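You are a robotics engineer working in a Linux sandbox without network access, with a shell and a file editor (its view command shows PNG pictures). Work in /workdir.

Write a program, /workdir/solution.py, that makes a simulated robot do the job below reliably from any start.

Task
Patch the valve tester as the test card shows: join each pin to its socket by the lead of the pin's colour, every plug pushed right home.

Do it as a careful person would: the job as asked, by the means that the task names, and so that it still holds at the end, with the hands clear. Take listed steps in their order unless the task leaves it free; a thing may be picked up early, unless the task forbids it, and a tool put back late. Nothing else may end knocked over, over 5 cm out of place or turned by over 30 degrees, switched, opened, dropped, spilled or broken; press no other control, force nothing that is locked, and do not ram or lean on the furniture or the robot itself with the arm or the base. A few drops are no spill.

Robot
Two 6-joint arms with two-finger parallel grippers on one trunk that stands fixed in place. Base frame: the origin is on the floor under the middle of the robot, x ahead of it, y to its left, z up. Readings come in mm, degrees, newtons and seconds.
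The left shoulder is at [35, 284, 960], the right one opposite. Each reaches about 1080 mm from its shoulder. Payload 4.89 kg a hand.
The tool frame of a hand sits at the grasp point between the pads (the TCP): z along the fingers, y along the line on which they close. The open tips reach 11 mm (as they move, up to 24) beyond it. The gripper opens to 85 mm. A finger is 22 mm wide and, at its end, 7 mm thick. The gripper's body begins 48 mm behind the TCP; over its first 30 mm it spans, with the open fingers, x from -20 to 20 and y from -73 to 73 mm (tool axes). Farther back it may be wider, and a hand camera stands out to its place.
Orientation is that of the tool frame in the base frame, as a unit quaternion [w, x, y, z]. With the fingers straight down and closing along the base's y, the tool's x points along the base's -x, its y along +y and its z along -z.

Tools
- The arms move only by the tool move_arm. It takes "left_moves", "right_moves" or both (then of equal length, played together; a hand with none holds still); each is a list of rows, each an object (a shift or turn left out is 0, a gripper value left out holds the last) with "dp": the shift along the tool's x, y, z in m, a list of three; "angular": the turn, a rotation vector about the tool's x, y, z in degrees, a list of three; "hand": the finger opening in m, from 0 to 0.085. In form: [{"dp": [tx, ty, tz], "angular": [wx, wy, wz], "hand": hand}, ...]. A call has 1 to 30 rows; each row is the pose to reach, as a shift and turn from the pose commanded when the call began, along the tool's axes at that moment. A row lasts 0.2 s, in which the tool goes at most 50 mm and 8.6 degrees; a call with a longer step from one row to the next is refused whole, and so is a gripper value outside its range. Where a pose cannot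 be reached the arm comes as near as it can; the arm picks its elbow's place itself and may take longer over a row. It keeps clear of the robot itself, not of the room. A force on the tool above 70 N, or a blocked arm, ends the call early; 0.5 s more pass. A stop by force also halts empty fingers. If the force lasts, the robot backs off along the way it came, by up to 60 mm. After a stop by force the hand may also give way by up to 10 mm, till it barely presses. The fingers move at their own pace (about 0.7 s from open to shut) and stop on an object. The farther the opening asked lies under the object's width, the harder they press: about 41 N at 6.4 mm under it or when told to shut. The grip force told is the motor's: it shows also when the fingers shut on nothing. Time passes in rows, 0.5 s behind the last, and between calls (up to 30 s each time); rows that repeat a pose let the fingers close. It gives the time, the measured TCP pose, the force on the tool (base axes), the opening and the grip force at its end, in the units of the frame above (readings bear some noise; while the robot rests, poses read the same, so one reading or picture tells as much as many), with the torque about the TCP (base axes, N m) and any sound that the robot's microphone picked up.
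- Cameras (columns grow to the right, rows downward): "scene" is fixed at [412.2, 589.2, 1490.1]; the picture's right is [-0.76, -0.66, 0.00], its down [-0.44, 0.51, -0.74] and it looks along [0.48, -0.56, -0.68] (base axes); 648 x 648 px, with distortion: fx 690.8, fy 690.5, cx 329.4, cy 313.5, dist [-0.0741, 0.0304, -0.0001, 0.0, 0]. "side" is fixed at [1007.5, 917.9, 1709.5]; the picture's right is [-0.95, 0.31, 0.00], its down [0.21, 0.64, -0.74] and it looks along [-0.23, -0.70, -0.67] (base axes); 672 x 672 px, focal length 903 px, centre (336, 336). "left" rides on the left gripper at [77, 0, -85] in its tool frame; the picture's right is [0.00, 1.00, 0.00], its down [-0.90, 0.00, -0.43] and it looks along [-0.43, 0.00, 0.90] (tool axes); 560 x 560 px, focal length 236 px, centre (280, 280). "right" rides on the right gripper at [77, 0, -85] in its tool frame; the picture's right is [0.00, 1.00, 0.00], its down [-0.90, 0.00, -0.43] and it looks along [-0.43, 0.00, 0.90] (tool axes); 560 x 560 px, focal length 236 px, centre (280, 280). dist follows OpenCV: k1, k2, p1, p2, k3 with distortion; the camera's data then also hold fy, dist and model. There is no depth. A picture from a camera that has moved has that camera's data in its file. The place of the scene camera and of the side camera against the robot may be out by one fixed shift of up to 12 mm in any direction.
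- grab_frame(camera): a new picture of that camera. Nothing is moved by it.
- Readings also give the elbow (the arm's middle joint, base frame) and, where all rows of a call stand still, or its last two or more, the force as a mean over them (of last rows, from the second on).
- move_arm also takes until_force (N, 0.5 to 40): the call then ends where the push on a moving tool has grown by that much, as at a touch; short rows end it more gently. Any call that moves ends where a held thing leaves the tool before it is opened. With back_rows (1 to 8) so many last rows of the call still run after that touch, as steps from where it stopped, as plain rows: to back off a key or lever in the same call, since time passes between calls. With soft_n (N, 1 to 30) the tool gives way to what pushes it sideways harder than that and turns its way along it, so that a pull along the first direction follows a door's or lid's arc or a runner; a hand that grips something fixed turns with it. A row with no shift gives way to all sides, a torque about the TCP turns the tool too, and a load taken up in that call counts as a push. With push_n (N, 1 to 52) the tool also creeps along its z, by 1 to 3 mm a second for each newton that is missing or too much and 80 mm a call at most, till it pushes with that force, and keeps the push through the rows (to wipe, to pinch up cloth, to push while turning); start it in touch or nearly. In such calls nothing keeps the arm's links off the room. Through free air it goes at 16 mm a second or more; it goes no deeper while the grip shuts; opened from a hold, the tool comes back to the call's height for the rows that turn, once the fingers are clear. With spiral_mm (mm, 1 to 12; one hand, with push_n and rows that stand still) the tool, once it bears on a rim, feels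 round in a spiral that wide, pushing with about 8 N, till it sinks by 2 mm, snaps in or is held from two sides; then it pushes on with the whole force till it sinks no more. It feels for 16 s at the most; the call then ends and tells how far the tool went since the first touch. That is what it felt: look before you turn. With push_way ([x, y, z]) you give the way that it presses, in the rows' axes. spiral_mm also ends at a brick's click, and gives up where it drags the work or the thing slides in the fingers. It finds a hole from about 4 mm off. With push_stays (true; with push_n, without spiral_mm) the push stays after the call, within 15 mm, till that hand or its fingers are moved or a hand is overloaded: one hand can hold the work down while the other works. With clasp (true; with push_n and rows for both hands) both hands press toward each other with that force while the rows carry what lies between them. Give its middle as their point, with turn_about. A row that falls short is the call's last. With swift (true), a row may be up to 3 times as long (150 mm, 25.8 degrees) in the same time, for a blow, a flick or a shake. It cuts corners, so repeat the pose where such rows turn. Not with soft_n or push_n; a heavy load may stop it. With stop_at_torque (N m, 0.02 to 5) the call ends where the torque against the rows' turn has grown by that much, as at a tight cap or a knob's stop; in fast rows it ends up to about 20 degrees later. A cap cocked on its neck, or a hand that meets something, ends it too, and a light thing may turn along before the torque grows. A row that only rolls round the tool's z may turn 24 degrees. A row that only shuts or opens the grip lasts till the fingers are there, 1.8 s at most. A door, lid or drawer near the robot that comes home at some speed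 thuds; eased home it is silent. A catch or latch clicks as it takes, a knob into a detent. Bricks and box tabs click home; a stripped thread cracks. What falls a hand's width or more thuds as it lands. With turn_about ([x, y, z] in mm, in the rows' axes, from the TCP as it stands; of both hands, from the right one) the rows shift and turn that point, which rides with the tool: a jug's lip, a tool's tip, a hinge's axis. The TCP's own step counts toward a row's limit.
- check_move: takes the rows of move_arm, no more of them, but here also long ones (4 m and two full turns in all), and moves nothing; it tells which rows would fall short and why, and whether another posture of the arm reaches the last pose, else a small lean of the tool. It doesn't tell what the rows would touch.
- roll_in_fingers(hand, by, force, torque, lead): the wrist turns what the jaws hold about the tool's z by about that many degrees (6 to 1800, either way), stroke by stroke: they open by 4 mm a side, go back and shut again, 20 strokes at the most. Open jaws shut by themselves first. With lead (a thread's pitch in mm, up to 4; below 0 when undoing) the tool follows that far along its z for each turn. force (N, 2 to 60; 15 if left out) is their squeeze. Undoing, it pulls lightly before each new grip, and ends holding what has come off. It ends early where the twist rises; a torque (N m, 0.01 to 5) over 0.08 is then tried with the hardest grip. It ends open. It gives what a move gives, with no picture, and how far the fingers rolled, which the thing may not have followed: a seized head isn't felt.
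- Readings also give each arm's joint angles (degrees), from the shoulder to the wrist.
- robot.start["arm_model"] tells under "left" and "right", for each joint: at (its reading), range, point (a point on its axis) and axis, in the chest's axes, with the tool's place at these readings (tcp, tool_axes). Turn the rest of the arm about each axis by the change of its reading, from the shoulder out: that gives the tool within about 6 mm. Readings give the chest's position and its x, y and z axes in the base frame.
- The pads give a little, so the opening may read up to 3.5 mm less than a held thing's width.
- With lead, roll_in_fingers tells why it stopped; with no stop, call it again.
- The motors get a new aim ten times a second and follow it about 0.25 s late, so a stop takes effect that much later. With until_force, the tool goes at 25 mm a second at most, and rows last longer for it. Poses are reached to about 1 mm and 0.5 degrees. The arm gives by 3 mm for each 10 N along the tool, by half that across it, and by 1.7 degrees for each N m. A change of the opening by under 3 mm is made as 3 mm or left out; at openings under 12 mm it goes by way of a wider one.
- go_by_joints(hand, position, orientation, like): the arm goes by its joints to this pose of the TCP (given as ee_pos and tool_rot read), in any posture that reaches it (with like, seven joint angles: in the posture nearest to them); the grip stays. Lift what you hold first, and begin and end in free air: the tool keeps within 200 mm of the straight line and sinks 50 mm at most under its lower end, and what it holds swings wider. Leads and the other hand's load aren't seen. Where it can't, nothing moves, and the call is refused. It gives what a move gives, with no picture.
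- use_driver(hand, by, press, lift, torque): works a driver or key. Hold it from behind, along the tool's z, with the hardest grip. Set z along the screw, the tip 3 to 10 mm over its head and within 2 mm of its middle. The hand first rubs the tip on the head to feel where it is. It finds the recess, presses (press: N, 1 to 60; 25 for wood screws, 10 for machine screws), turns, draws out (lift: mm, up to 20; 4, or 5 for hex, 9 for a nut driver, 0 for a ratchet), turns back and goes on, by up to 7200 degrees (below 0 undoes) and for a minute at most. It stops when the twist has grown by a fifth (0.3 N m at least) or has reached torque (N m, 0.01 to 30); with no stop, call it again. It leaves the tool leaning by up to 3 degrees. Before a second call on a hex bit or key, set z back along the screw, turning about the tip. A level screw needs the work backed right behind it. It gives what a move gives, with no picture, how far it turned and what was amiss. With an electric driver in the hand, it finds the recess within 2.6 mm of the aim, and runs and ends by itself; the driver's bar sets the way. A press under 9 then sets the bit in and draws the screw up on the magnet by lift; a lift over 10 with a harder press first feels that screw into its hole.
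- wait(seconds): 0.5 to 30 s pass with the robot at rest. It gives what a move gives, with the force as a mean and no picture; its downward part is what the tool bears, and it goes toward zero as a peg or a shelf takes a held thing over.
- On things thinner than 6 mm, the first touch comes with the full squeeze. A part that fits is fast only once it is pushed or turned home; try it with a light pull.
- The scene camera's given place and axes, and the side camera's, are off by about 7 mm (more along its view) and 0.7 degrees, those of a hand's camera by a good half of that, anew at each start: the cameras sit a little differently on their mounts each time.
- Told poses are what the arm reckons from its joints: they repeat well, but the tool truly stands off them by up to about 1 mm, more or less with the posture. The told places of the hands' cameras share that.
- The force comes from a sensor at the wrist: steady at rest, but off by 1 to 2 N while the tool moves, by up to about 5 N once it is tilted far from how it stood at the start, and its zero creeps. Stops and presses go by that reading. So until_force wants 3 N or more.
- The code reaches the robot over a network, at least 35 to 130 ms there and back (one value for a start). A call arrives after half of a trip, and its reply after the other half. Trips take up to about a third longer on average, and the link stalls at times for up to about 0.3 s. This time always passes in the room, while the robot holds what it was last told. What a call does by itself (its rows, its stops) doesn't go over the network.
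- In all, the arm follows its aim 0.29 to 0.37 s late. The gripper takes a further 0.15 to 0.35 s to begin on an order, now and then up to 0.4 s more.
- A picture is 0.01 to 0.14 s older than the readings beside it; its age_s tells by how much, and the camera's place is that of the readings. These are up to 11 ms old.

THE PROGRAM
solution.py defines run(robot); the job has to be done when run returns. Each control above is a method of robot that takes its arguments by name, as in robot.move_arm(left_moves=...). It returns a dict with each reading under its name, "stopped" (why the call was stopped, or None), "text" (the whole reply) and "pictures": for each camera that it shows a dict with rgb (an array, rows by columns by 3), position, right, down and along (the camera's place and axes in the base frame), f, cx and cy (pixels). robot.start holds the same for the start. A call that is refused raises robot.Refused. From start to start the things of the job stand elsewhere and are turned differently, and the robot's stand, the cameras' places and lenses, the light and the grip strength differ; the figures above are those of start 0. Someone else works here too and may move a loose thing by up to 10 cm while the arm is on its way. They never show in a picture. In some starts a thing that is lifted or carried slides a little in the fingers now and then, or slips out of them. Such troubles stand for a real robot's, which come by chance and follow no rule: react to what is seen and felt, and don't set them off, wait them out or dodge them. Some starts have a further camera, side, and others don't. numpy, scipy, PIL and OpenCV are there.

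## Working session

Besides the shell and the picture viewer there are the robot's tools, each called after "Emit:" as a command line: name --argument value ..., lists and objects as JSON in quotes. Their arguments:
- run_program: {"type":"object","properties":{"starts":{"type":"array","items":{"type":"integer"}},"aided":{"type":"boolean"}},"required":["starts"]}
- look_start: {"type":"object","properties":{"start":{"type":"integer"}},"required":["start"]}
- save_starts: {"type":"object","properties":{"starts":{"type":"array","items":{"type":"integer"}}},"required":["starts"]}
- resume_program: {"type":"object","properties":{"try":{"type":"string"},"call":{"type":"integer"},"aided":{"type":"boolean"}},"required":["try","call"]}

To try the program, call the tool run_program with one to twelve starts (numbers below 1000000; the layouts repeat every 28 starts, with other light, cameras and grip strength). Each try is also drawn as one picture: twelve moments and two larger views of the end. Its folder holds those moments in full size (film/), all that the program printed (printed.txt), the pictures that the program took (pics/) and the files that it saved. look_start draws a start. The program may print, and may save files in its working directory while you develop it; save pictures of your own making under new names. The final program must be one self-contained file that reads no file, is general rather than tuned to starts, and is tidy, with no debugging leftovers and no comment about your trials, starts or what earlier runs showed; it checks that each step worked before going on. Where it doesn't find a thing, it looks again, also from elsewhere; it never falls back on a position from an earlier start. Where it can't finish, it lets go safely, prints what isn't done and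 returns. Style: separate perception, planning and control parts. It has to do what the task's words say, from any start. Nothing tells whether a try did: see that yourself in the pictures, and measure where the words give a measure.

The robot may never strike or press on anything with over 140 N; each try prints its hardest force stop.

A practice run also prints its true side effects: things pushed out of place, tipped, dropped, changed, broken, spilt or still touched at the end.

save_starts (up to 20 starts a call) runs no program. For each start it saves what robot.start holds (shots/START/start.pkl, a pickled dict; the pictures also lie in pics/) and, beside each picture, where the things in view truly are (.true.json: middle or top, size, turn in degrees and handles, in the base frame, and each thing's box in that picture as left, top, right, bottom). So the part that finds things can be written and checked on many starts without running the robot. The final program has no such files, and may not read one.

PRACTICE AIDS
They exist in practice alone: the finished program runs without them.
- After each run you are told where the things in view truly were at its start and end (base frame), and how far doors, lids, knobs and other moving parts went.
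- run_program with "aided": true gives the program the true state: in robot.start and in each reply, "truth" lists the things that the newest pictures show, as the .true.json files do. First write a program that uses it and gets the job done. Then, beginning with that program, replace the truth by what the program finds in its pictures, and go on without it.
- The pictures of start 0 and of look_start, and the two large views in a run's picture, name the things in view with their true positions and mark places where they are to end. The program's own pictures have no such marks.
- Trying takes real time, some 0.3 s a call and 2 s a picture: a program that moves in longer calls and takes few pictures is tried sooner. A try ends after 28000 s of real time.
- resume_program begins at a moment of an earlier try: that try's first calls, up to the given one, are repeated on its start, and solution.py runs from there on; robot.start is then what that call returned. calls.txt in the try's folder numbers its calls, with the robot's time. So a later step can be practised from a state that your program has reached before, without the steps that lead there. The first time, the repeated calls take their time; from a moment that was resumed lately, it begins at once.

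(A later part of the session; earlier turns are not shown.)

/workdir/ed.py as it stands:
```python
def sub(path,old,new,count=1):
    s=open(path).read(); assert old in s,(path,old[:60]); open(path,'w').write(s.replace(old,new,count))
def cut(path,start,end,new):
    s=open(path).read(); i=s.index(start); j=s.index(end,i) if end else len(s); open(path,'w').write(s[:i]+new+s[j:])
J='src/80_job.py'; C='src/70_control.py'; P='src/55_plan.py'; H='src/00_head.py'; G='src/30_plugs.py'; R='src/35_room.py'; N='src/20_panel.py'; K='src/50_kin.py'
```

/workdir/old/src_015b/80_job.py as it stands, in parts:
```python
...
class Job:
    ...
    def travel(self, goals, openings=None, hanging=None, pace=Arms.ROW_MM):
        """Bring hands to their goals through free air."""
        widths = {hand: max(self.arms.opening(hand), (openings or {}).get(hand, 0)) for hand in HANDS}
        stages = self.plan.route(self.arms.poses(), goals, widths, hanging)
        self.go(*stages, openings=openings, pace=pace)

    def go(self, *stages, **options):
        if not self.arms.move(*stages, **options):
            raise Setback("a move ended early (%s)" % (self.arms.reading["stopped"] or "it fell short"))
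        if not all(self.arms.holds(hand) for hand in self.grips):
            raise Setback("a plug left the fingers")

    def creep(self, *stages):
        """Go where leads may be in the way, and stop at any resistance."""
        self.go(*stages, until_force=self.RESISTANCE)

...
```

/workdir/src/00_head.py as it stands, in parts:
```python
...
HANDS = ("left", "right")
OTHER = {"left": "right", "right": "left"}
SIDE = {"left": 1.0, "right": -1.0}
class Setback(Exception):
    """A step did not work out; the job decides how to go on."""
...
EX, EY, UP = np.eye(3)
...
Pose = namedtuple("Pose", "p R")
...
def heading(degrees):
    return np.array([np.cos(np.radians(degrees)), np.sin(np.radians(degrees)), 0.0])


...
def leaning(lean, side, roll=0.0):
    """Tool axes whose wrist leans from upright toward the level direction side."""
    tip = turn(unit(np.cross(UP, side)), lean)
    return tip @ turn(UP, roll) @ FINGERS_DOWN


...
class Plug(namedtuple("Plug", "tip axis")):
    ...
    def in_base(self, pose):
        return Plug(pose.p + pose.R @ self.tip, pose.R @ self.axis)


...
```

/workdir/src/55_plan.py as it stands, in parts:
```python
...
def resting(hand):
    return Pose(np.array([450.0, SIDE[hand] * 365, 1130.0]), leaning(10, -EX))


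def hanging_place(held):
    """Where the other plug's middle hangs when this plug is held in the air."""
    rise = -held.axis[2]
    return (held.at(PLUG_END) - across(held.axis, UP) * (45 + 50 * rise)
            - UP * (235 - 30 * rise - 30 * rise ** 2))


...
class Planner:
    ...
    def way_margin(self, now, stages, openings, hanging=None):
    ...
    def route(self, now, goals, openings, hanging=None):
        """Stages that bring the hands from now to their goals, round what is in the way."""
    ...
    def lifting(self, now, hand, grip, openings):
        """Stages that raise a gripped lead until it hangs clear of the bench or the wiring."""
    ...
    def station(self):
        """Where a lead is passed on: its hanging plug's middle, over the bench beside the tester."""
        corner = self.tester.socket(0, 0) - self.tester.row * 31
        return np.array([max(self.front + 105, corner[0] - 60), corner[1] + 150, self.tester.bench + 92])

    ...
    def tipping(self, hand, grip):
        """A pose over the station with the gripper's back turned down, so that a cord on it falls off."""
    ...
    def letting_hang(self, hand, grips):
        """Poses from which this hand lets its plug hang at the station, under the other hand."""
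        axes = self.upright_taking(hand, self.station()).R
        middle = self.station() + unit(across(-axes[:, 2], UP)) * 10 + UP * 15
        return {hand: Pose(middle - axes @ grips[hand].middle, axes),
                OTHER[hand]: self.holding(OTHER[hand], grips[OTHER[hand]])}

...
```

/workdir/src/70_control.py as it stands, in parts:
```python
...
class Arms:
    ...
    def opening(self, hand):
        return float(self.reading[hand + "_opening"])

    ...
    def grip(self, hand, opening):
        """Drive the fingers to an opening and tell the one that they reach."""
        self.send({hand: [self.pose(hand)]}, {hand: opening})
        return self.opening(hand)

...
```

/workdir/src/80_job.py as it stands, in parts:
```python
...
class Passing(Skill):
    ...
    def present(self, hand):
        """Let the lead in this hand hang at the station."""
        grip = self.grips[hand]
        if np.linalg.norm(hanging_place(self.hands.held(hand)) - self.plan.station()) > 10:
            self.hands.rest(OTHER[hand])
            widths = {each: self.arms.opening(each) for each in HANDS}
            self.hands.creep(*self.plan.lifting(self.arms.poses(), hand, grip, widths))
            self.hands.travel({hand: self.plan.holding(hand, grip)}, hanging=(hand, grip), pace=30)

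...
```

```bash
cd /workdir && sed -n 260,470p src/55_plan.py; cat t62.py e12.py; cat src/75_hands.py
```

```text
            axes = turn(way, tilt) @ leaning(lean, -way, yaw + skew - 180)
            slope = np.tan(np.radians(abs(lean)))
            chord = (min(5 / slope, 2 * FINGER_HALF_WIDTH) - 5 * slope) / 2 * np.sign(lean)
            corner = np.array([-FINGER_HALF_WIDTH * np.sign(lean), 0, FINGER_TIP])
            place = plug.middle - way * chord - axes @ corner
            place[2] = plug.middle[2] - BARREL_RADIUS + 0.2 - np.min(pads @ axes[2])
            cost = (skew / 16) ** 2 + ((lean - 20) / 30) ** 2 + (tilt / 5) ** 2
            yield cost, Pose(place, axes)

    def pick(self, hands, plugs, hindrance):
        """The best (hand, plug, pose, approach) for these plugs; hindrance rates a plug and a pose."""
        rated = [(cost + hindrance(plug, pose), plug, pose)
                 for plug in plugs for cost, pose in self.picks(plug)]
        ways = [(cost + 4 * (hand != self.nearer_hand(plug.middle)), hand, plug, pose)
                for cost, plug, pose in rated for hand in hands]
        best, best_cost = None, NO_WAY
        for cost, hand, plug, pose in sorted(ways, key=lambda way: way[0]):
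            if cost > best_cost:
                break
            pads = hand_balls(pose, OPEN_TO_PICK)[:4]
            if np.min(self.tester.distance(pads[:, :3])) < 9:
                continue
            lifted = shifted(pose, UP * 12)
            for approach in (shifted(pose, UP * 60), backed(shifted(pose, UP * 25), 60)):
                margin = min(self.margin({hand: lifted}, {hand: OPEN_TO_PICK}),
                             self.margin({hand: approach}, {hand: OPEN_TO_AIM}),
                             self.wiring_margin(approach, OPEN_TO_AIM) + 10)
                total = cost + max(0.0, 30 - margin) / 8
                if margin > 8 and total < best_cost:
                    best, best_cost = (hand, plug, pose, approach), total
        if best is None:
            raise Setback("no plug of the lead can be reached")
        return best

    def parting(self, hand, plug, side, hindrance):
        """Where shut fingers go down beside a plug's pin or lead, and where they sweep to from there.

        They push the plug away from this side, unless the tester or the bench's edge is too near.
        """
        spots = [Plug(plug.at(length - BARREL_MIDDLE) + side * 11, plug.axis)
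                 for length in (0, 8, PLUG_END + 8, PLUG_END + 22)]
        _, spot, pose, approach = self.pick([hand], spots, hindrance)

        def room(way):
            end = spot.middle + way * 45
            return min(self.tester.distance(end), end[0] - self.front, 30)

        return approach, pose, shifted(pose, max((-side, side), key=room) * 20)

    def lifting(self, now, hand, grip, openings):
        """Stages that raise a gripped lead until it hangs clear of the bench or the wiring."""
        pose = now[hand]
        lowest = hanging_place(grip.in_base(pose)) - UP * BARREL_MIDDLE
        depth, place, _ = self.tester.local(lowest)
        over_tester = abs(place) < TESTER_HALF_WIDTH + 10 and depth > TESTER_FRONT - 10
        rise = self.tester.bench + (210 if over_tester else 45) - lowest[2]
        if rise < 25:
            return []
        ways = [[{hand: shifted(pose, -EX * back * 0.7 + UP * rise * 0.2)},
                 {hand: Pose(pose.p - EX * back + UP * rise, turn(EY, -back / 6) @ pose.R)}]
                for back in (0, 40, 80, 120, 160)]
        return max(ways, key=lambda way: min(self.way_margin(now, way, openings), 8))

    # --- passing a hanging plug from hand to hand

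    def station(self):
        """Where a lead is passed on: its hanging plug's middle, over the bench beside the tester."""
        corner = self.tester.socket(0, 0) - self.tester.row * 31
        return np.array([max(self.front + 105, corner[0] - 60), corner[1] + 150, self.tester.bench + 92])

    def upright_taking(self, hand, middle, veer=0.0):
        """The pose that takes a plug which hangs straight down."""
        return placing(BEST_GRIP, middle - UP * BARREL_MIDDLE, -UP, heading(TAKING_SIDE[hand] + veer))

    def taking(self, hand, plug, grip, holder, veer):
        """The pose that takes a hanging plug in this grip, clear of its cord and of the holder's pose."""
        upright = self.upright_taking(hand, plug.middle, veer)
        openings = {hand: OPEN_TO_TAKE, OTHER[hand]: 12.0}

        def cost(pose):
            margin = min(self.margin({hand: backed(pose, back), OTHER[hand]: holder}, openings)
                         for back in (0, 50))
            from_cord, _ = segment_distance(pose.p + pose.R @ HAND_BLOCK, pose.p, holder.p)
            return max(0.0, 15 - margin) + max(0.0, 55 - from_cord) / 4 + gap(pose, upright)[1] / 10

        pose = min((placing(grip, plug.tip, plug.axis, heading(TAKING_SIDE[hand] + veer + more))
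                    for more in (0, -20, 20, -40, 40, -70, 70)), key=cost)
        if cost(pose) > 25:
            raise Setback("the hanging plug cannot be reached")
        return pose

    def watching(self, hand, middle, holder):
        """Pairs of free poses from which a hand sees a plug that hangs near middle, against the bench."""
        openings = {hand: OPEN_TO_TAKE, OTHER[hand]: 12.0}
        for veer in (0, 20, 40):
            pair = [looking(middle, 220, 37, side, side - 180)
                    for side in np.subtract(WATCHING_SIDES[hand], veer * SIDE[hand])]
            if all(self.margin({hand: pose, OTHER[hand]: holder}, openings) > 15 for pose in pair):
                yield pair

    def holding(self, hand, grip):
        """The pose in which a hand lets its lead hang at the station.

        The cable should leave toward the other hand: it then bends away from that hand's body.
        """
        station, other = self.station(), OTHER[hand]
        take, openings = self.upright_taking(other, station), {hand: 12.0, other: OPEN_TO_TAKE}
        ways = []
        for lean, side, roll in product((12, 25, 38, 50), (-20, 20, 45, 75), (45, 75, 105, 135, 160)):
            axes = leaning(lean, heading(180 - side * SIDE[hand]), -roll * SIDE[hand])
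            held = grip.in_base(Pose(np.zeros(3), axes))
            facing = unit(across(-held.axis, UP)) @ heading(TAKING_SIDE[other])
            cost = 8 * max(0.0, -held.axis[2] - 0.7) + lean / 50 + roll / 150 + 2 * (1 - facing)
            ways.append((cost, Pose(station - hanging_place(held), axes)))
        best, best_cost = None, NO_WAY
        for cost, pose in sorted(ways, key=lambda way: way[0]):
            if cost > best_cost:
                break
            margin = self.margin({hand: shifted(pose, UP * 15), other: take}, openings)
            pairs = list(self.watching(other, station, pose))
            cost += max(0.0, 35 - margin) / 8 + (3 - len(pairs)) / 2
            if margin > 0 and pairs and cost < best_cost:
                best, best_cost = pose, cost
        if best is None:
            raise Setback("the hands cannot meet")
        return best

    def tipping(self, hand, grip):
        """A pose over the station with the gripper's back turned down, so that a cord on it falls off."""
        poses = []
        for lean, side, roll in product((50, 62, 75), (0, 25, 50, 75), (105, 135, 160)):
            axes = leaning(lean, heading(180 + side * SIDE[hand]), -roll * SIDE[hand])
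            place = hanging_place(grip.in_base(Pose(np.zeros(3), axes)))
            poses.append(Pose(self.station() + UP * 40 - place, axes))
        return max(poses, key=lambda pose: pose.R[2, 0] + min(self.margin({hand: pose}, {hand: 12.0}) - 20, 0))

    def letting_hang(self, hand, grips):
        """Poses from which this hand lets its plug hang at the station, under the other hand."""
        axes = self.upright_taking(hand, self.station()).R
        middle = self.station() + unit(across(-axes[:, 2], UP)) * 10 + UP * 15
        return {hand: Pose(middle - axes @ grips[hand].middle, axes),
                OTHER[hand]: self.holding(OTHER[hand], grips[OTHER[hand]])}

    # --- plugging in

    def wiring(self):
        """Points on the plugs that stand in the panel, and on the arches of their leads."""
        plugs, arches, normal = [np.zeros((0, 3))], [np.zeros((0, 3))], self.tester.normal
        angles = np.linspace(0, np.pi, 20)[:, None]
        for marks in self.patched.values():
            a, b = (self.tester.socket(*mark) for mark in marks)
            plugs += [foot + normal * np.array([[10], [24]]) for foot in (a, b)]
            height = 0.47 * np.sqrt(CABLE_LENGTH ** 2 - 1.2 * np.sum((a - b) ** 2))
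            arches.append(a + (b - a) * (1 - np.cos(angles)) / 2
                          + normal * (40 + height * np.sin(angles)))
        return np.vstack(plugs), np.vstack(arches)

    def pair(self, first, grip, mark, azimuth, height, out):
        """Poses with one hand's plug over a socket of the upper row, and the other's waiting near."""
        second, tester = OTHER[first], self.tester
        waiting = plugging(tester, BEST_GRIP, mark, SIDE[second] * 25, 62 + 0.75 * height)
        shift = tester.row * SIDE[first] * 90 + tester.uphill * (out / 2 - 115)
        return {first: plugging(tester, grip, mark, azimuth, height, out), second: shifted(waiting, shift)}

    def entering(self, hand, grip, mark, azimuth):
        """The stages by which a held plug comes to stand over its socket."""
        if mark[0]:
            return [self.pair(hand, grip, mark, azimuth, *place)
                    for place in ((HIGH, GATE), (LOW, GATE), (LOW, 0))]
        return [{hand: plugging(self.tester, grip, mark, azimuth, *place), OTHER[hand]: resting(OTHER[hand])}
                for place in ((70, GATE + 10), (LOW, GATE), (LOW, 0))]

    def plugging_margin(self, hand, grip, mark, azimuth):
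        """The least margin of a hand that pushes a plug home and draws back."""
        home = plugging(self.tester, grip, mark, azimuth, -PIN_END)
        return min(self.margin({hand: pose}, {hand: OPEN_AT_PANEL}) for pose in (home, backed(home, 140)))

    def plugging_way(self, hand, grip, mark):
        """The side from which a hand best comes to a socket: (awkwardness, azimuth)."""
        plugs, arches = self.wiring()
        ways = [(NO_WAY, 0.0)]
        for outward in (-15, 0, 15, 35, 55, 75, 90) if mark[0] else (-15, 0, 8, 15, 25, 40, 55, 70):
            azimuth = outward * SIDE[hand]
            margin = min(self.plugging_margin(hand, grip, mark, azimuth),
                         *(self.margin(stage, dict.fromkeys(HANDS, 12.0))
                           for stage in self.entering(hand, grip, mark, azimuth)))
            balls = hand_balls(plugging(self.tester, grip, mark, azimuth, -PIN_END), OPEN_AT_PANEL)

            def depths(points):
                return np.max(balls[:, 3] - np.linalg.norm(points[:, None] - balls[:, :3], axis=2), 1)

            cost = (np.sum(np.maximum(depths(plugs) + 9, 0))
                    + np.sum(np.maximum(depths(arches) + 10, 0)) / 40 + max(0.0, 18 - margin) / 4
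                    + (abs(outward - 70) / 60 if mark[0] else abs(outward - 8) / 40))
            if margin > LEAST_MARGIN + 3:
                ways.append((float(cost), azimuth))
        return min(ways)

    def pin_way(self, hand, grip, pin):
        """How a hand best brings a plug toward its pin: (awkwardness, azimuth, the pin that it takes).

        If it can hardly reach there, it takes a free pin nearer by, and the other hand moves the plug on.
        """
        def way(mark, more):
            cost, azimuth = self.plugging_way(hand, grip, mark)
            return cost + more + 3 * DETOUR * (abs(azimuth) > 30), azimuth, mark

        direct = way(pin, 0)
        if not direct[0] > DETOUR > self.plugging_way(OTHER[hand], BEST_GRIP, pin)[0]:
            return direct
        free = {(0, column) for column in range(9)} - {marks[1] for marks in self.patched.values()}
from dev import *
start=pickle.load(open(sorted(glob.glob('shots/*/start.pkl'))[0],'rb'))
ax=np.array([.94,0,.342]); G={'best':BEST_GRIP,'pick':Plug(np.array([-3.4,0,21.5])+ax*BARREL_MIDDLE,ax)}
ax=np.array([.96,0,-.29]); G['pick2']=Plug(np.array([1.8,0,25.9])+ax*BARREL_MIDDLE,ax)
for o,yaw,front in (([828,-69.7,782.6],-6.5,652),([740,-27,782.5],5,602),([833,-184,782.5],8,652),([735,-95,782.5],7,602),([830,-14,782.5],-7.5,652),([756,-183,782.5],1,602)):
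    P=Planner(start); P.tester=Tester(o,yaw); P.card=Card(np.array(o)+heading(yaw)*228+UP*60,yaw); P.front,P.wall=front,o[1]-570
    P.patched={'blue':((1,5),(0,5))}
    for h in HANDS:
        for n,g in G.items():
            hold=P.holding(h,g); t=P.tipping(h,g); now={h:hold,OTHER[h]:resting(OTHER[h])}; W=dict.fromkeys(HANDS,45.); W[h]=12.
            try:
                way=P.route(now,{h:t},W,(h,g)); m=P.way_margin(now,way,W,(h,g))
                now2={**now,h:t}; lift=P.lifting(now2,h,g,W); back=P.route(now2,{h:hold},W,(h,g)); m2=P.way_margin(now2,back,W,(h,g))
                print(o,h,n,'down %.2f'%t.R[2,0],t.p,tilt_and_roll(t.R),len(way),'%.0f'%m,len(lift),len(back),'%.0f'%m2)
            except Setback as e: print(o,h,n,e)
def run(robot):
    job=Job(robot); A=job.arms; P=job.plan
    A.wait(0.5)
    P.tester=Tester([828,-69.7,782.6],-6.49); P.card=Card([1051.4,-114.8,842.2],-6.49); P.front,P.wall=652.,-644.
    o,y,A.mounts,pal=SURVEY
    for h in HANDS:
        A.palettes[h]=Palette.__new__(Palette); A.palettes[h].__dict__.update(pal[h])
    ax=np.array([.94,0,.342]); job.grips['right']=Plug(np.array([-3.4,0,21.5])+ax*BARREL_MIDDLE,ax); job.grips['left']=slanted_grip(44)
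    job.hands.badly_held.add('right')
    job.marks={c:((1,t),(0,i)) for i,(c,t) in enumerate(zip(PIN_ROW,[2,1,0,6,7,5,4,3,8]))}
    for c in ('blue','purple'): P.patched[c]=job.marks[c]; job.seated[c]+=job.marks[c]
    rel=Passing.release
    def rel2(self,h):
        peek(self,'scene'); rel(self,h); peek(self,'scene','left')
    Passing.release=rel2
    job.patch('grey'); job.withdraw()
import base64
SURVEY=_pk.loads(base64.b64decode(b'gASVCwUAAAAAAAAojBZudW1weS5fY29yZS5tdWx0aWFycmF5lIwMX3JlY29uc3RydWN0lJOUjAVudW1weZSMB25kYXJyYXmUk5RLAIWUQwFilIeUUpQoSwFLA4WUaAOMBWR0eXBllJOUjAJmOJSJiIeUUpQoSwOMATyUTk5OSv////9K/////0sAdJRiiUMYC8CFdqrfiUCcQCDPE21RwLbWALwRdYhAlHSUYkfAGfom2n7mQH2UKIwEbGVmdJRoAmgFSwCFlGgHh5RSlChLAUsGhZRoD4lDMM+YqHBFLJs/NQQeXGIN9L9BAL9EqqYQwKPq7qNnxLs/IfvZI4Gznz+0hTe+GO+9P5R0lGKMBXJpZ2h0lGgCaAVLAIWUaAeHlFKUKEsBSwaFlGgPiUMwe1ZbZwj47L/nIgiRVJTaP9zqCzfo/fU/bcSlgnYk078S3ERswei7v/O182tIfci/lHSUYnV9lChoFX2UKIwFdGludHOUfZQojAVicm93bpRoAmgFSwCFlGgHh5RSlChLAUsChZRoDIwCZjSUiYiHlFKUKEsDaBBOTk5K/////0r/////SwB0lGKJQwht1wY/u2JHPZR0lGKMA3JlZJRoAmgFSwCFlGgHh5RSlChLAUsChZRoLolDCDYkYT/MNMg+lHSUYowGb3JhbmdllGgCaAVLAIWUaAeHlFKUKEsBSwKFlGguiUMI5l+BP4JdWb2UdJRijAZ5ZWxsb3eUaAJoBUsAhZRoB4eUUpQoSwFLAoWUaC6JQwiTAZs/0e4Gv5R0lGKMBWdyZWVulGgCaAVLAIWUaAeHlFKUKEsBSwKFlGguiUMIH+YbusmuGL+UdJRijARibHVllGgCaAVLAIWUaAeHlFKUKEsBSwKFlGguiUMIB+4uv5lMqz2UdJRijAZwdXJwbGWUaAJoBUsAhZRoB4eUUpQoSwFLAoWUaC6JQwhpt8+8E6H+PpR0lGKMBGdyZXmUaAJoBUsAhZRoB4eUUpQoSwFLAoWUaC6JQwhBeTE+NbSHvJR0lGKMBXdoaXRllGgCaAVLAIWUaAeHlFKUKEsBSwKFlGguiUMI81RcPlADCr2UdJRidYwHbmV1dHJhbJRoX4wFYmVuY2iUaAJoBUsAhZRoB4eUUpQoSwFLAoWUaC6JQwgkmyu+jinXvZR0lGJ1aBx9lChoJX2UKGgnaAJoBUsAhZRoB4eUUpQoSwFLAoWUaC6JQwiarP0+yiluPZR0lGJoMmgCaAVLAIWUaAeHlFKUKEsBSwKFlGguiUMIw7FTP2Voxz6UdJRiaDloAmgFSwCFlGgHh5RSlChLAUsChZRoLolDCHyedD/m8T+9lHSUYmhAaAJoBUsAhZRoB4eUUpQoSwFLAoWUaC6JQwil2oM/QUHcvpR0lGJoR2gCaAVLAIWUaAeHlFKUKEsBSwKFlGguiUMI0MBlvWruE7+UdJRiaE5oAmgFSwCFlGgHh5RSlChLAUsChZRoLolDCD4rMb9q4aQ9lHSUYmhVaAJoBUsAhZRoB4eUUpQoSwFLAoWUaC6JQwi7MJG9Oh4AP5R0lGJoXGgCaAVLAIWUaAeHlFKUKEsBSwKFlGguiUMIYAcPPt9G+LiUdJRiaGNoAmgFSwCFlGgHh5RSlChLAUsChZRoLolDCKz6Pj6OUmC8lHSUYnVoamigaGtoAmgFSwCFlGgHh5RSlChLAUsChZRoLolDCHYEVr5smLm9lHSUYnV1dJQu'))

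class Hands:
    """Moves the hands along planned ways, and keeps track of the plugs that they hold."""

    RESISTANCE, TAUT = 7.0, 12.0

    def __init__(self, arms, plan):
        self.arms, self.plan = arms, plan
        self.grips, self.badly_held, self.trail = {}, set(), []

    def go(self, *stages, **options):
        if not self.arms.move(*stages, **options):
            raise Setback("a move ended early (%s)" % (self.arms.reading["stopped"] or "it fell short"))
        self.check_grips()

    def check_grips(self):
        if not all(self.arms.holds(hand) for hand in self.grips):
            raise Setback("a plug left the fingers")

    def travel(self, goals, openings=None, hanging=None, pace=Arms.ROW_MM):
        """Bring hands to their goals through free air."""
        widths = {hand: max(self.arms.opening(hand), (openings or {}).get(hand, 0)) for hand in HANDS}
        stages = self.plan.route(self.arms.poses(), goals, widths, hanging)
        self.go(*stages, openings=openings, pace=pace)

    def swing(self, goals):
        """Bring both hands, with one lead between them, to their goals. False if it comes taut."""
        stages = self.plan.swing(self.arms.poses(), self.grips, goals)
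        arrived = self.arms.move(*stages, pace=30, until_force=self.TAUT)
        self.check_grips()
        return arrived

    def creep(self, *stages):
        """Go where leads may be in the way, and stop at any resistance."""
        self.go(*stages, until_force=self.RESISTANCE)

    def enter(self, stages):
        """Creep through stages, and keep the way back."""
        for stage in stages:
            self.trail.append({hand: self.arms.pose(hand) for hand in stage})
            self.creep(stage)

    def leave(self):
        """Go back the way that was entered."""
        while self.trail:
            self.arms.move(self.trail.pop(), until_force=2 * self.RESISTANCE)

    def settle(self, hand, pose):
        """Take out what a move has left between a hand and its pose."""
        for _ in range(2):
            distance, angle = gap(self.arms.pose(hand), pose)
            if distance > 0.8 or angle > 0.6:
                self.go({hand: pose}, pace=15)

    def rest(self, hand):
        if gap(self.arms.pose(hand), resting(hand))[0] > 10:
            self.travel({hand: resting(hand)})

    def view_from(self, hand, pose, **options):
        self.travel({hand: pose}, **options)
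        return self.arms.look(hand)

    def views_from(self, hand, poses):
        """Views from those of the poses that the hand can take, with the other hand at rest."""
        self.rest(OTHER[hand])
        return [self.view_from(hand, pose) for pose in poses if self.plan.is_free(hand, pose)]

    def note_grip(self, hand, plug):
        """Remember how a plug sits in the fingers, which have centred it."""
        held = plug.in_tool(self.arms.pose(hand))
        self.grips[hand] = Plug(held.tip * (1, 0, 1), unit(held.axis * (1, 0, 1)))
        self.badly_held.discard(hand)
        note("grip", hand, self.grips[hand])

    def held(self, hand):
        """Where the plug in this hand is."""
        return self.grips[hand].in_base(self.arms.pose(hand))
```

```bash
cd /workdir && cat build.sh dev.py | head -60; time python t62.py
```

```text
#!/bin/bash
cd /workdir; cat src/[0-9]*.py "$@" > solution.py; python -c "import ast;ast.parse(open('solution.py').read())"; python -m pyflakes solution.py 2>/dev/null; wc -l solution.py
import glob,pickle,time,os,sys,json,re
exec(''.join(open(f).read() for f in sorted(glob.glob('/workdir/src/[0-9]*.py'))))
np.set_printoptions(precision=1, suppress=True, linewidth=200)
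def V(f,mount=None,pal=None):
    if not os.path.exists(f): f=sorted(glob.glob(f))[0]
    d=pickle.load(open(f,'rb')); d['rgb']=cv2.imdecode(d['rgb'],1)[:,:,::-1]
    if pal is None and d.get('palette'):
        P=Palette.__new__(Palette); P.__dict__.update(d['palette']); pal={d['hand']:P}
    v=View(d['hand'],d,Pose(*d['tool']),d['opening'],d['mount'] if mount is None else mount[d['hand']],pal and pal[d['hand']]); v.name=os.path.basename(f)[:-4]; v.d=d; return v
def bgr(a): return np.ascontiguousarray(np.clip(a,0,255).astype(np.uint8)[:,:,::-1])
def tile(ims,cols,out):
    h=max(i.shape[0] for i in ims); w=max(i.shape[1] for i in ims)
    ims=[cv2.copyMakeBorder(i if i.ndim==3 else cv2.cvtColor(i,cv2.COLOR_GRAY2BGR),0,h-i.shape[0],0,w-i.shape[1],0) for i in ims]
    while len(ims)%cols: ims.append(ims[0]*0)
    cv2.imwrite(out,np.vstack([np.hstack(ims[i:i+cols]) for i in range(0,len(ims),cols)]))
def calib(run):
    o,y,m=pickle.load(open(run+'/calib.pkl','rb'))[:3]; return Tester(o,y),m
def draw(im,v,plug,col=(0,255,255),k=1,off=(0,0)):
    side=unit(np.cross(plug.axis,plug.middle-v.position))
    pts=[plug.at(s)+side*t for s,t in [(0,0),(17.5,0),(17.5,6),(47.5,6),(47.5,-6),(17.5,-6),(17.5,0)]]
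    cv2.polylines(im,[np.round(((v.project(np.array(pts))-off+0.5)*k-0.5)*16).astype(np.int32)],False,col,1,cv2.LINE_AA,4)
def truth(s):
    out={}
    for f in glob.glob(f'/workdir/shots/{s%28}/pics/*.true.json'):
        for t in json.load(open(f))['things']:
            if t['name'].endswith('plug'): out[tuple(t['centre'])]=t
    return list(out.values())
[828, -69.7, 782.6] left best down 0.96 [ 806.   265.4 1124.5] (array([ 57.5, -48.2,   0. ]), -135.0) 1 47 0 1 44
[828, -69.7, 782.6] left pick down 0.97 [ 786.   242.8 1140.5] (array([ 72.4, -19.4,   0. ]), -105.00000000000001) 1 41 0 1 41
[828, -69.7, 782.6] left pick2 down 0.97 [ 780.2  221.  1136.6] (array([ 72.4, -19.4,   0. ]), -105.00000000000001) 1 41 0 1 41
[828, -69.7, 782.6] right best down 0.91 [ 815.1  236.8 1123.7] (array([ -0., -75.,   0.]), 160.0) 1 47 0 1 45
[828, -69.7, 782.6] right pick down 0.91 [ 784.4  235.  1139.9] (array([ -0., -75.,   0.]), 160.0) 1 45 0 1 44
[828, -69.7, 782.6] right pick2 down 0.91 [ 760.4  239.6 1136.9] (array([ -0., -75.,   0.]), 160.0) 1 30 0 1 43
[740, -27, 782.5] left best down 0.96 [ 726.1  308.6 1124.4] (array([ 57.5, -48.2,   0. ]), -135.0) 1 47 0 1 44
[740, -27, 782.5] left pick down 0.96 [ 706.8  285.  1140.3] (array([ 57.5, -48.2,   0. ]), -135.0) 1 41 0 1 41
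[740, -27, 782.5] left pick2 down 0.97 [ 700.2  264.2 1136.5] (array([ 72.4, -19.4,   0. ]), -105.00000000000001) 1 41 0 1 41
[740, -27, 782.5] right best there is no free way for the arms
[740, -27, 782.5] right pick there is no free way for the arms
[740, -27, 782.5] right pick2 there is no free way for the arms
[833, -184, 782.5] left best down 0.97 [ 764.   157.4 1124.5] (array([ 72.4, -19.4,   0. ]), -105.00000000000001) 1 47 0 1 44
[833, -184, 782.5] left pick down 0.97 [ 756.1  128.  1140.4] (array([ 72.4, -19.4,   0. ]), -105.00000000000001) 1 41 0 1 41
[833, -184, 782.5] left pick2 down 0.96 [ 741.3  110.4 1136.5] (array([ 57.5, -48.2,   0. ]), -135.0) 1 42 0 1 42
[833, -184, 782.5] right best down 0.96 [ 782.5  122.1 1124.4] (array([-31.7, -68. ,   0. ]), 160.0) 1 46 0 1 44
[833, -184, 782.5] right pick down 0.96 [ 755.   135.2 1140.3] (array([-31.7, -68. ,   0. ]), 160.0) 1 38 0 1 38
[833, -184, 782.5] right pick2 down 0.96 [ 734.   143.8 1136.5] (array([-31.7, -68. ,   0. ]), 160.0) 1 24 0 1 43
[735, -95, 782.5] left best down 0.97 [ 714.   246.8 1124.5] (array([ 72.4, -19.4,   0. ]), -105.00000000000001) 1 47 0 1 44
[735, -95, 782.5] left pick down 0.97 [ 706.1  217.4 1140.4] (array([ 72.4, -19.4,   0. ]), -105.00000000000001) 1 41 0 1 41
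[735, -95, 782.5] left pick2 down 0.97 [ 700.2  195.5 1136.5] (array([ 72.4, -19.4,   0. ]), -105.00000000000001) 1 41 0 1 41
[735, -95, 782.5] right best there is no free way for the arms
[735, -95, 782.5] right pick there is no free way for the arms
[735, -95, 782.5] right pick2 there is no free way for the arms
[830, -14, 782.5] left best down 0.96 [ 810.9  320.8 1124.4] (array([ 57.5, -48.2,   0. ]), -135.0) 1 47 0 1 44
[830, -14, 782.5] left pick down 0.96 [ 791.6  297.2 1140.3] (array([ 57.5, -48.2,   0. ]), -135.0) 1 41 0 1 41
[830, -14, 782.5] left pick2 down 0.96 [ 776.1  280.6 1136.5] (array([ 57.5, -48.2,   0. ]), -135.0) 1 42 0 1 42
[830, -14, 782.5] right best there is no free way for the arms
[830, -14, 782.5] right pick down 0.25 [ 795.7  241.8 1120.8] (array([ -0., -75.,   0.]), 105.00000000000001) 1 48 0 1 44
[830, -14, 782.5] right pick2 down 0.25 [ 755.1  253.5 1127.4] (array([ -0., -75.,   0.]), 105.00000000000001) 1 15 0 1 44
[756, -183, 782.5] left best down 0.97 [ 714.   160.  1124.5] (array([ 72.4, -19.4,   0. ]), -105.00000000000001) 1 47 0 1 44
[756, -183, 782.5] left pick down 0.97 [ 706.1  130.6 1140.4] (array([ 72.4, -19.4,   0. ]), -105.00000000000001) 1 41 0 1 41
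[756, -183, 782.5] left pick2 down 0.97 [ 700.2  108.8 1136.5] (array([ 72.4, -19.4,   0. ]), -105.00000000000001) 1 41 0 1 41
[756, -183, 782.5] right best down 0.96 [ 732.5  124.7 1124.4] (array([-31.7, -68. ,   0. ]), 160.0) 1 36 0 1 45
[756, -183, 782.5] right pick down 0.96 [ 705.   137.8 1140.3] (array([-31.7, -68. ,   0. ]), 160.0) 1 12 0 1 40
[756, -183, 782.5] right pick2 there is no free way for the arms
real	0m15.926s
user	0m16.057s
sys	0m0.044s
```

```bash
cd /workdir && python - <<'E'
from ed import *
import re
s=open('src/55_plan.py').read()
a=s.index('    def tipping('); b=s.index('    def letting_hang(')
s=s[:a]+'''    def tipping(self, now, hand, grip, openings):
        """A pose over the station with the gripper's back turned down, so that a cord on it falls off."""
        poses = []
        for lean, side, roll in product((50, 62, 75), (-25, 0, 25, 50, 75), (105, 135, 160)):
            axes = leaning(lean, heading(180 + side * SIDE[hand]), -roll * SIDE[hand])
            place = hanging_place(grip.in_base(Pose(np.zeros(3), axes)))
            poses.append(Pose(self.station() + UP * 40 - place, axes))
        for pose in sorted(poses, key=lambda pose: -pose.R[2, 0]):
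            if self.way_margin(now, [{hand: pose}], openings, (hand, grip)) > 10:
                return pose
        raise Setback("the hand cannot be tipped over")

'''+s[b:]
open('src/55_plan.py','w').write(s)
s=open('src/80_job.py').read()
s=s.replace('''        grip = self.grips[hand]
        self.hands.travel({hand: self.plan.tipping(hand, grip)}, hanging=(hand, grip), pace=30)
''','''        pose = self.plan.tipping(self.arms.poses(), hand, self.grips[hand], self.arms.openings())
        self.hands.go({hand: pose}, pace=30)
''')
s=s.replace('''            widths = {each: self.arms.opening(each) for each in HANDS}
            self.hands.creep(*self.plan.lifting(self.arms.poses(), hand, grip, widths))
''','''            self.hands.creep(*self.plan.lifting(self.arms.poses(), hand, grip, self.arms.openings()))
''')
open('src/80_job.py','w').write(s)
E
cat src/70_control.py
```

```text
# ========================================================================= control

class Arms:
    """Moves both arms to poses in the base frame, and takes the hands' pictures."""

    ROWS_A_CALL, ROW_MM, ROW_DEGREES = 30, 45.0, 8.0

    def __init__(self, robot):
        self.robot, self.reading = robot, robot.start
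        self.mounts = {hand: np.zeros(6) for hand in HANDS}
        self.palettes = {hand: None for hand in HANDS}
        self.pops = 0

    def pose(self, hand):
        w, x, y, z = self.reading[hand + "_tool_rot"]
        return Pose(np.array(self.reading[hand + "_ee_pos"], float),
                    Rotation.from_quat([x, y, z, w]).as_matrix())

    def poses(self):
        return {hand: self.pose(hand) for hand in HANDS}

    def opening(self, hand):
        return float(self.reading[hand + "_opening"])

    def holds(self, hand):
        """Whether fingers that were shut on a plug's barrel still have it."""
        return self.opening(hand) > 8

    def force(self, hand):
        return np.array(self.reading[hand + "_ft_force"], float)

    def is_blocked(self):
        return "blocked" in (self.reading["stopped"] or "")

    def heard(self, sound):
        return any(line.startswith("heard") and sound in line
                   for line in self.reading["text"].splitlines())

    def look(self, hand):
        picture = self.robot.grab_frame(camera=hand)["pictures"][hand]
        return View(hand, picture, self.pose(hand), self.opening(hand),
                    self.mounts[hand], self.palettes[hand])

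    def wait(self, seconds):
        self.reading = self.robot.wait(seconds=seconds)

    def send(self, paths, openings=None, **options):
        """One call, with a pose for each row. True if nothing stopped it."""
        rows = {}
        for hand, path in paths.items():
            start = self.pose(hand)
            grip = {"hand": openings[hand] / 1000} if hand in (openings or {}) else {}
            rows[hand + "_moves"] = [
                {"dp": np.round(start.R.T @ (pose.p - start.p) / 1000, 6).tolist(),
                 "angular": np.round(rotation_vector(start.R.T @ pose.R), 3).tolist(), **grip}
                for pose in path]
        try:
            self.reading = self.robot.move_arm(**rows, **options)
        except self.robot.Refused as refusal:
            raise Setback("a move was refused (%s)" % refusal)
        self.pops += self.heard("pop")
        if self.heard("thud"):
            print("Something was heard to fall.")
        return not self.reading["stopped"]

    def legs(self, stages, pace):
        """The way through the stages, cut into legs of poses that ease in and out."""
        now = {hand: self.pose(hand) for hand in HANDS if any(hand in stage for stage in stages)}
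        for stage in stages:
            goals = {**now, **stage}
            probes = [blend(now[hand], goals[hand], np.linspace(0, 1, 9)) for hand in now]
            distance, angle = 8 * np.max([gap(a, b) for way in probes for a, b in zip(way, way[1:])], 0)
            rows = max(distance / pace, angle / self.ROW_DEGREES, 0.1)
            parts = int(np.ceil(max(rows / 26, angle / 140)))
            ramp = min(3, int(rows / parts / 2 + 0.75))
            steps = np.arange(1, int(np.ceil(rows / parts)) + ramp + 1)
            speeds = np.minimum(np.minimum(steps, steps[::-1]), ramp + 1)
            for part in range(parts):
                shares = (part + np.cumsum(speeds) / speeds.sum()) / parts
                yield {hand: blend(now[hand], goals[hand], shares) for hand in now}
            now = goals

    def move(self, *stages, pace=ROW_MM, openings=None, **options):
        """Go through stages, each a pose for one or both hands. True if the hands got there."""
        legs = list(self.legs(stages, pace))
        while legs:
            paths = legs.pop(0)
            while legs and all(len(path) + len(legs[0][hand]) <= self.ROWS_A_CALL
                               and max(gap(path[0], pose)[1] for pose in legs[0][hand]) < 150
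                               for hand, path in paths.items()):
                paths = {hand: paths[hand] + leg for hand, leg in legs.pop(0).items()}
            if not self.send(paths, openings, **options):
                return False
            misses = [gap(self.pose(hand), path[-1]) for hand, path in paths.items()]
            if np.any(np.max(misses, axis=0) > (10, 3)):
                return False
        return True

    def grip(self, hand, opening):
        """Drive the fingers to an opening and tell the one that they reach."""
        self.send({hand: [self.pose(hand)]}, {hand: opening})
        return self.opening(hand)

    def pinch(self, hand):
        """Shut the fingers. True if they close on a plug's barrel and on nothing else."""
        return 10.3 < self.grip(hand, SHUT) < 13.7

    def feel(self, hand, shift, force):
        """Go slowly by a shift, until the push on the hand has grown by this force."""
        pose, rows = self.pose(hand), min(self.ROWS_A_CALL, int(np.linalg.norm(shift) / 1.6) + 1)
        self.send({hand: [shifted(pose, shift * (row + 1) / rows) for row in range(rows)]},
                  until_force=force)

    def press(self, hand, way, force):
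        """Push along a way in the tool's axes until the hand sinks no more."""
        self.send({hand: [self.pose(hand)] * 3}, push_n=force, push_way=way.tolist(), spiral_mm=1)
```

```bash
cd /workdir && python - <<'E'
s=open('src/70_control.py').read()
s=s.replace('''    def holds(self, hand):
''','''    def openings(self):
        return {hand: self.opening(hand) for hand in HANDS}

    def holds(self, hand):
''')
open('src/70_control.py','w').write(s)
s=open('t62.py').read()
s=s.replace("t=P.tipping(h,g); now={h:hold,OTHER[h]:resting(OTHER[h])}; W=dict.fromkeys(HANDS,45.); W[h]=12.\n            try:\n                way=P.route(now,{h:t},W,(h,g));","now={h:hold,OTHER[h]:resting(OTHER[h])}; W=dict.fromkeys(HANDS,45.); W[h]=12.\n            try:\n                t=P.tipping(now,h,g,W); way=[{h:t}];")
open('t62.py','w').write(s)
E
time python t62.py | grep right; ./build.sh dev_hooks.py e12.py
```

```text
[828, -69.7, 782.6] right best down 0.91 [ 815.1  236.8 1123.7] (array([ -0., -75.,   0.]), 160.0) 1 47 0 1 45
[828, -69.7, 782.6] right pick down 0.91 [ 784.4  235.  1139.9] (array([ -0., -75.,   0.]), 160.0) 1 45 0 1 44
[828, -69.7, 782.6] right pick2 down 0.91 [ 760.4  239.6 1136.9] (array([ -0., -75.,   0.]), 160.0) 1 30 0 1 43
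[740, -27, 782.5] right best down 0.83 [ 749.1  277.6 1119.4] (array([ -0., -62.,   0.]), 160.0) 1 10 0 1 21
[740, -27, 782.5] right pick down 0.72 [ 731.3  273.2 1141.9] (array([ -0., -50.,   0.]), 160.0) 1 31 0 1 45
[740, -27, 782.5] right pick2 down 0.72 [ 695.2  281.6 1147.1] (array([ -0., -50.,   0.]), 160.0) 1 11 0 1 44
[833, -184, 782.5] right best down 0.96 [ 782.5  122.1 1124.4] (array([-31.7, -68. ,   0. ]), 160.0) 1 46 0 1 44
[833, -184, 782.5] right pick down 0.96 [ 755.   135.2 1140.3] (array([-31.7, -68. ,   0. ]), 160.0) 1 38 0 1 38
[833, -184, 782.5] right pick2 down 0.96 [ 734.   143.8 1136.5] (array([-31.7, -68. ,   0. ]), 160.0) 1 24 0 1 43
[735, -95, 782.5] right best down 0.91 [ 735.2  211.3 1123.6] (array([ -0., -75.,   0.]), 160.0) 1 36 0 1 44
[735, -95, 782.5] right pick down 0.91 [ 704.5  209.5 1139.8] (array([ -0., -75.,   0.]), 160.0) 1 28 0 1 42
[735, -95, 782.5] right pick2 down 0.91 [ 680.5  214.1 1136.8] (array([ -0., -75.,   0.]), 160.0) 1 19 0 1 43
[830, -14, 782.5] right best down 0.68 [ 831.   294.8 1119.4] (array([ 31.7, -68. ,   0. ]), 160.00000000000003) 1 48 0 1 44
[830, -14, 782.5] right pick down 0.68 [ 805.3  274.6 1135.9] (array([ 31.7, -68. ,   0. ]), 160.00000000000003) 1 48 0 1 44
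[830, -14, 782.5] right pick2 down 0.68 [ 774.6  270.3 1136.3] (array([ 31.7, -68. ,   0. ]), 160.00000000000003) 1 45 0 1 44
[756, -183, 782.5] right best down 0.96 [ 732.5  124.7 1124.4] (array([-31.7, -68. ,   0. ]), 160.0) 1 36 0 1 45
[756, -183, 782.5] right pick down 0.96 [ 705.   137.8 1140.3] (array([-31.7, -68. ,   0. ]), 160.0) 1 12 0 1 40
[756, -183, 782.5] right pick2 down 0.91 [ 680.5  127.3 1136.8] (array([ -0., -75.,   0.]), 160.0) 1 47 0 1 44
2449 solution.py
real	0m12.335s
user	0m12.406s
sys	0m0.079s
```

Emit:
resume_program --try "024_start1055" --call 229 --aided true

```text
start 1055: the program ran to its end; ended at 705 s after 74 calls; force stops 0; side effects: none; picture: runs/031_start1055/film.png
truly, at the start (base frame, mm): brown test lead middle [733.0, 127.0, 745.0]; brown test plug middle [698.0, 48.0, 746.0], turned -16.0 degrees; brown test plug middle [730.0, 39.0, 746.0], turned -16.0 degrees; red test lead middle [868.0, -404.0, 743.0]; red test plug middle [850.0, -318.0, 746.0], turned 0.0 degrees; red test plug middle [884.0, -318.0, 746.0], turned 0.0 degrees; orange test lead middle [932.0, 242.0, 743.0]; orange test plug middle [915.0, 156.0, 746.0], turned 0.0 degrees; orange test plug middle [949.0, 156.0, 746.0], turned 0.0 degrees; yellow test lead middle [723.0, -423.0, 743.0]; yellow test plug middle [698.0, -339.0, 746.0], turned 6.0 degrees; yellow test plug middle [733.0, -336.0, 746.0], turned 5.0 degrees; green test lead middle [680.0, 210.0, 743.0]; green test plug middle [697.0, 124.0, 746.0], turned 23.0 degrees; green test plug middle [729.0, 138.0, 746.0], turned 23.0 degrees; blue test lead middle [949.0, -427.0, 743.0]
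truly, at the end (base frame, mm): brown test lead middle [733.0, 127.0, 745.0]; brown test plug middle [698.0, 48.0, 746.0], turned -16.0 degrees; brown test plug middle [730.0, 39.0, 746.0], turned -16.0 degrees; red test lead middle [868.0, -404.0, 743.0]; red test plug middle [850.0, -318.0, 746.0], turned 0.0 degrees; red test plug middle [884.0, -318.0, 746.0], turned 0.0 degrees; orange test lead middle [932.0, 242.0, 743.0]; orange test plug middle [915.0, 156.0, 746.0], turned 0.0 degrees; orange test plug middle [949.0, 156.0, 746.0], turned 0.0 degrees; yellow test lead middle [722.0, -423.0, 743.0]; yellow test plug middle [697.0, -339.0, 746.0], turned 7.0 degrees; yellow test plug middle [715.0, -340.0, 746.0], turned 18.0 degrees; green test lead middle [680.0, 210.0, 743.0]; green test plug middle [697.0, 124.0, 746.0], turned 23.0 degrees; green test plug middle [729.0, 138.0, 746.0], turned 23.0 degrees; blue test lead middle [834.0, -129.0, 870.0]
A lead came taut between the hands.
```

```bash
cd /workdir && cp old/solution_023.py solution.py; cut -c1-200 runs/031_start1055/log.txt | head -50; ls runs/031_start1055/pics | head -40
```

```text
===== grey
   [2] swing t=546.2 real=12 n=24 {'until_force': 12.0} L [808.1 319.6 911.8] e=126.3/65.6 F=[ 1.4 -1.7  1.6] o=11.9 R [831.7 158.1 981.7] e=147.2/45.2 F=[0.9 1.9 4.5] o=11.6 STOP stopped in row 10 (r
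   [3] let_hang t=548.2 real=16 n=6  L [ 752.5  302.9 1044.9] e=1.0/0.5 F=[ 1.8 -3.8 -0.1] o=11.9 R [ 777.4  139.8 1114.5] e=1.4/0.3 F=[0.7 3.2 5. ] o=11.6  
   [4] snap s001_scene_rel2_grey.jpg
   truth []
   [5] release t=550.2 real=20 n=1  R [ 777.2  140.2 1114.4] e=0.5/0.2 F=[ 1.4 -0.8  3.6] o=45.2  
   [6] release t=552.2 real=23 n=6  R [ 764.4   97.8 1155.3] e=1.7/0.0 F=[ 0.7 -0.9  2.6] o=45.2  
   [7] snap s002_scene_rel2_grey.jpg
   truth []
   [8] snap s003_left_rel2_grey
   [9] rest t=556.8 real=32 n=18  R [ 451.1 -366.1 1129. ] e=1.8/0.3 F=[ 0.5 -0.2  0.4] o=45.2  
   [10] present t=560.0 real=37 n=12  L [ 814.5  312.  1037.8] e=1.0/0.2 F=[1.3 0.  1. ] o=11.9  
   [11] tip_over t=563.4 real=42 n=13  L [ 801.9  261.  1125.7] e=1.1/0.4 F=[ 2.  -0.2  4.3] o=11.9  
   [13] snap s004_scene_tip_over_grey.jpg
   truth []
   [14] present t=569.5 real=52 n=13  L [ 814.2  312.7 1038.5] e=0.9/0.6 F=[ 0.9 -0.1  1.4] o=11.9  
   [15] watch_hanging t=574.1 real=57 n=19  R [719.6 252.2 938.1] e=1.1/0.5 F=[-0.1  0.4 -0.4] o=45.2  
   [17] snap s005_right_watch_hanging_grey
   [18] watch_hanging t=581.6 real=64 n=10  R [743.9 195.7 939.3] e=0.4/0.2 F=[ 0.6 -1.   1.8] o=45.2  
   [19] snap s006_right_watch_hanging_grey
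hanging Plug(mid [806.9 244.4 865. ] ax [ 0.06  0.54 -0.84]) 0.65 expected [786.5 246.6 832.8] held Plug(mid [ 818.9  318.5 1022.1] ax [ 0.32  0.72 -0.62])
   [20] take_hanging t=584.8 real=68 n=8  R [785.  185.6 891.3] e=0.7/0.4 F=[ 1.3 -0.2  4. ] o=45.2  
   [21] snap s007_right_take_hanging_grey
refit Plug(mid [806.8 244.6 864.8] ax [ 0.06  0.54 -0.84]) 0.57
   [22] take_hanging t=587.1 real=71 n=6  R [802.5 230.3 874.2] e=0.5/0.5 F=[ 0.6 -0.3  4.4] o=45.2  
   [23] take_hanging t=588.9 real=73 n=1  R [802.5 230.2 875.2] e=1.0/0.1 F=[ 0.8 -1.   4. ] o=11.6  
grip right Plug(mid [ 5.  -0.  17.6] ax [0.63 0.   0.77])
   [24] snap s008_right_take_hanging_grey
TAKEN True Plug(mid [807.  244.5 864.7] ax [ 0.06  0.54 -0.84]) 39.22 [-0.  -0.3 -0. ]
ways left 0.08 75.00 0.00
   [25] swing t=607.8 real=105 n=25 {'until_force': 12.0} L [ 848.8  -29.1 1013.6] e=2.1/0.3 F=[ 1.8 -0.5 -0.6] o=11.9 R [ 698.8 -114.4  986.7] e=1.0/0.3 F=[1.1 0.8 0.8] o=11.6  
   [26] snap s009_right_check_tester_grey
tester [ 1.  -0.   0.3] -0.05 14
   [27] plug_first t=614.6 real=117 n=6 {'until_force': 7.0} L [898.  -35.1 875.2] e=0.7/0.4 F=[ 2.2 -0.7 -0.5] o=11.6 R [ 736.  -118.6  881.9] e=0.3/0.4 F=[1.  1.  0.7] o=11.6  
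   [28] plug_first t=617.1 real=121 n=2 {'until_force': 7.0} L [860.8 -31.2 860.6] e=0.6/0.2 F=[ 2.6 -0.8 -0.9] o=11.6 R [ 717.  -116.7  876.1] e=1.0/0.3 F=[0.2 0.1 0.3] o=11.6  
   [29] snap s010_left_feel_panel_grey
hover [-1.   0.6  1. ] 9
   [30] feel_panel t=618.2 real=124 n=1 {'until_force': 7.0} L [866.4 -29.7 856.8] e=1.3/0.4 F=[ 1.7 -0.7 -0.9] o=11.6  
   [31] sink t=621.2 real=129 n=14 {'until_force': 6} L [870.3 -30.  846.6] e=9.9/0.2 F=[ 2.2 -1.1  0.3] o=11.6 STOP stopped in row 12 (left hand): the force on the tool changed by as much as was aske
   [32] snap s011_left_feel_panel_grey
before 1.82 [27.4  0.  40.4] 44.00
touch [-0.6  0.4  0.9] 9 [26.2 -0.1 39. ] 44.00
   [33] find_hole t=622.8 real=132 n=3  L [864.9 -31.4 847.5] e=0.2/0.3 F=[ 2.3 -0.8 -1.3] o=11.6  
   [34] sink t=624.6 real=135 n=8 {'until_force': 7} L [865.8 -31.5 845.3] e=9.1/0.0 F=[ 2.  -1.1 -0.5] o=11.6 STOP stopped in row 6 (left hand): the force on the tool changed by as much as was asked;
DAB [0. 0.] [-0.15] [-0.   0.2]
   [35] find_hole t=625.7 real=137 n=2  L [865.  -29.5 847.4] e=0.3/0.3 F=[ 2.1 -1.  -0.8] o=11.6  
   [36] sink t=627.5 real=140 n=8 {'until_force': 7} L [865.6 -29.5 845.4] e=9.4/0.1 F=[ 2.2 -1.2 -0.8] o=11.6 STOP stopped in row 6 (left hand): the force on the tool changed by as much as was asked;
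DAB [1.8 0. ] [-0.38] [1.9 0.3]
   [37] find_hole t=628.8 real=142 n=3  L [865.  -33.5 847.2] e=0.7/0.4 F=[ 2.1 -0.3 -1. ] o=11.6  
   [38] sink t=630.5 real=145 n=7 {'until_force': 7} L [866.  -32.7 845.5] e=9.3/0.0 F=[ 2.2 -0.9 -0.5] o=11.6 STOP stopped in row 5 (left hand): the force on the tool changed by as much as was asked;
275_scene.json
275_scene.png
278_scene.json
278_scene.png
279_left.json
279_left.png
284_scene.json
284_scene.png
288_right.json
288_right.png
290_right.json
290_right.png
292_right.json
292_right.png
295_right.json
295_right.png
298_right.json
298_right.png
301_left.json
301_left.png
304_left.json
304_left.png
328_left.json
328_left.png
334_right.json
334_right.png
337_right.json
337_right.png
340_right.json
340_right.png
345_right.json
345_right.png
```

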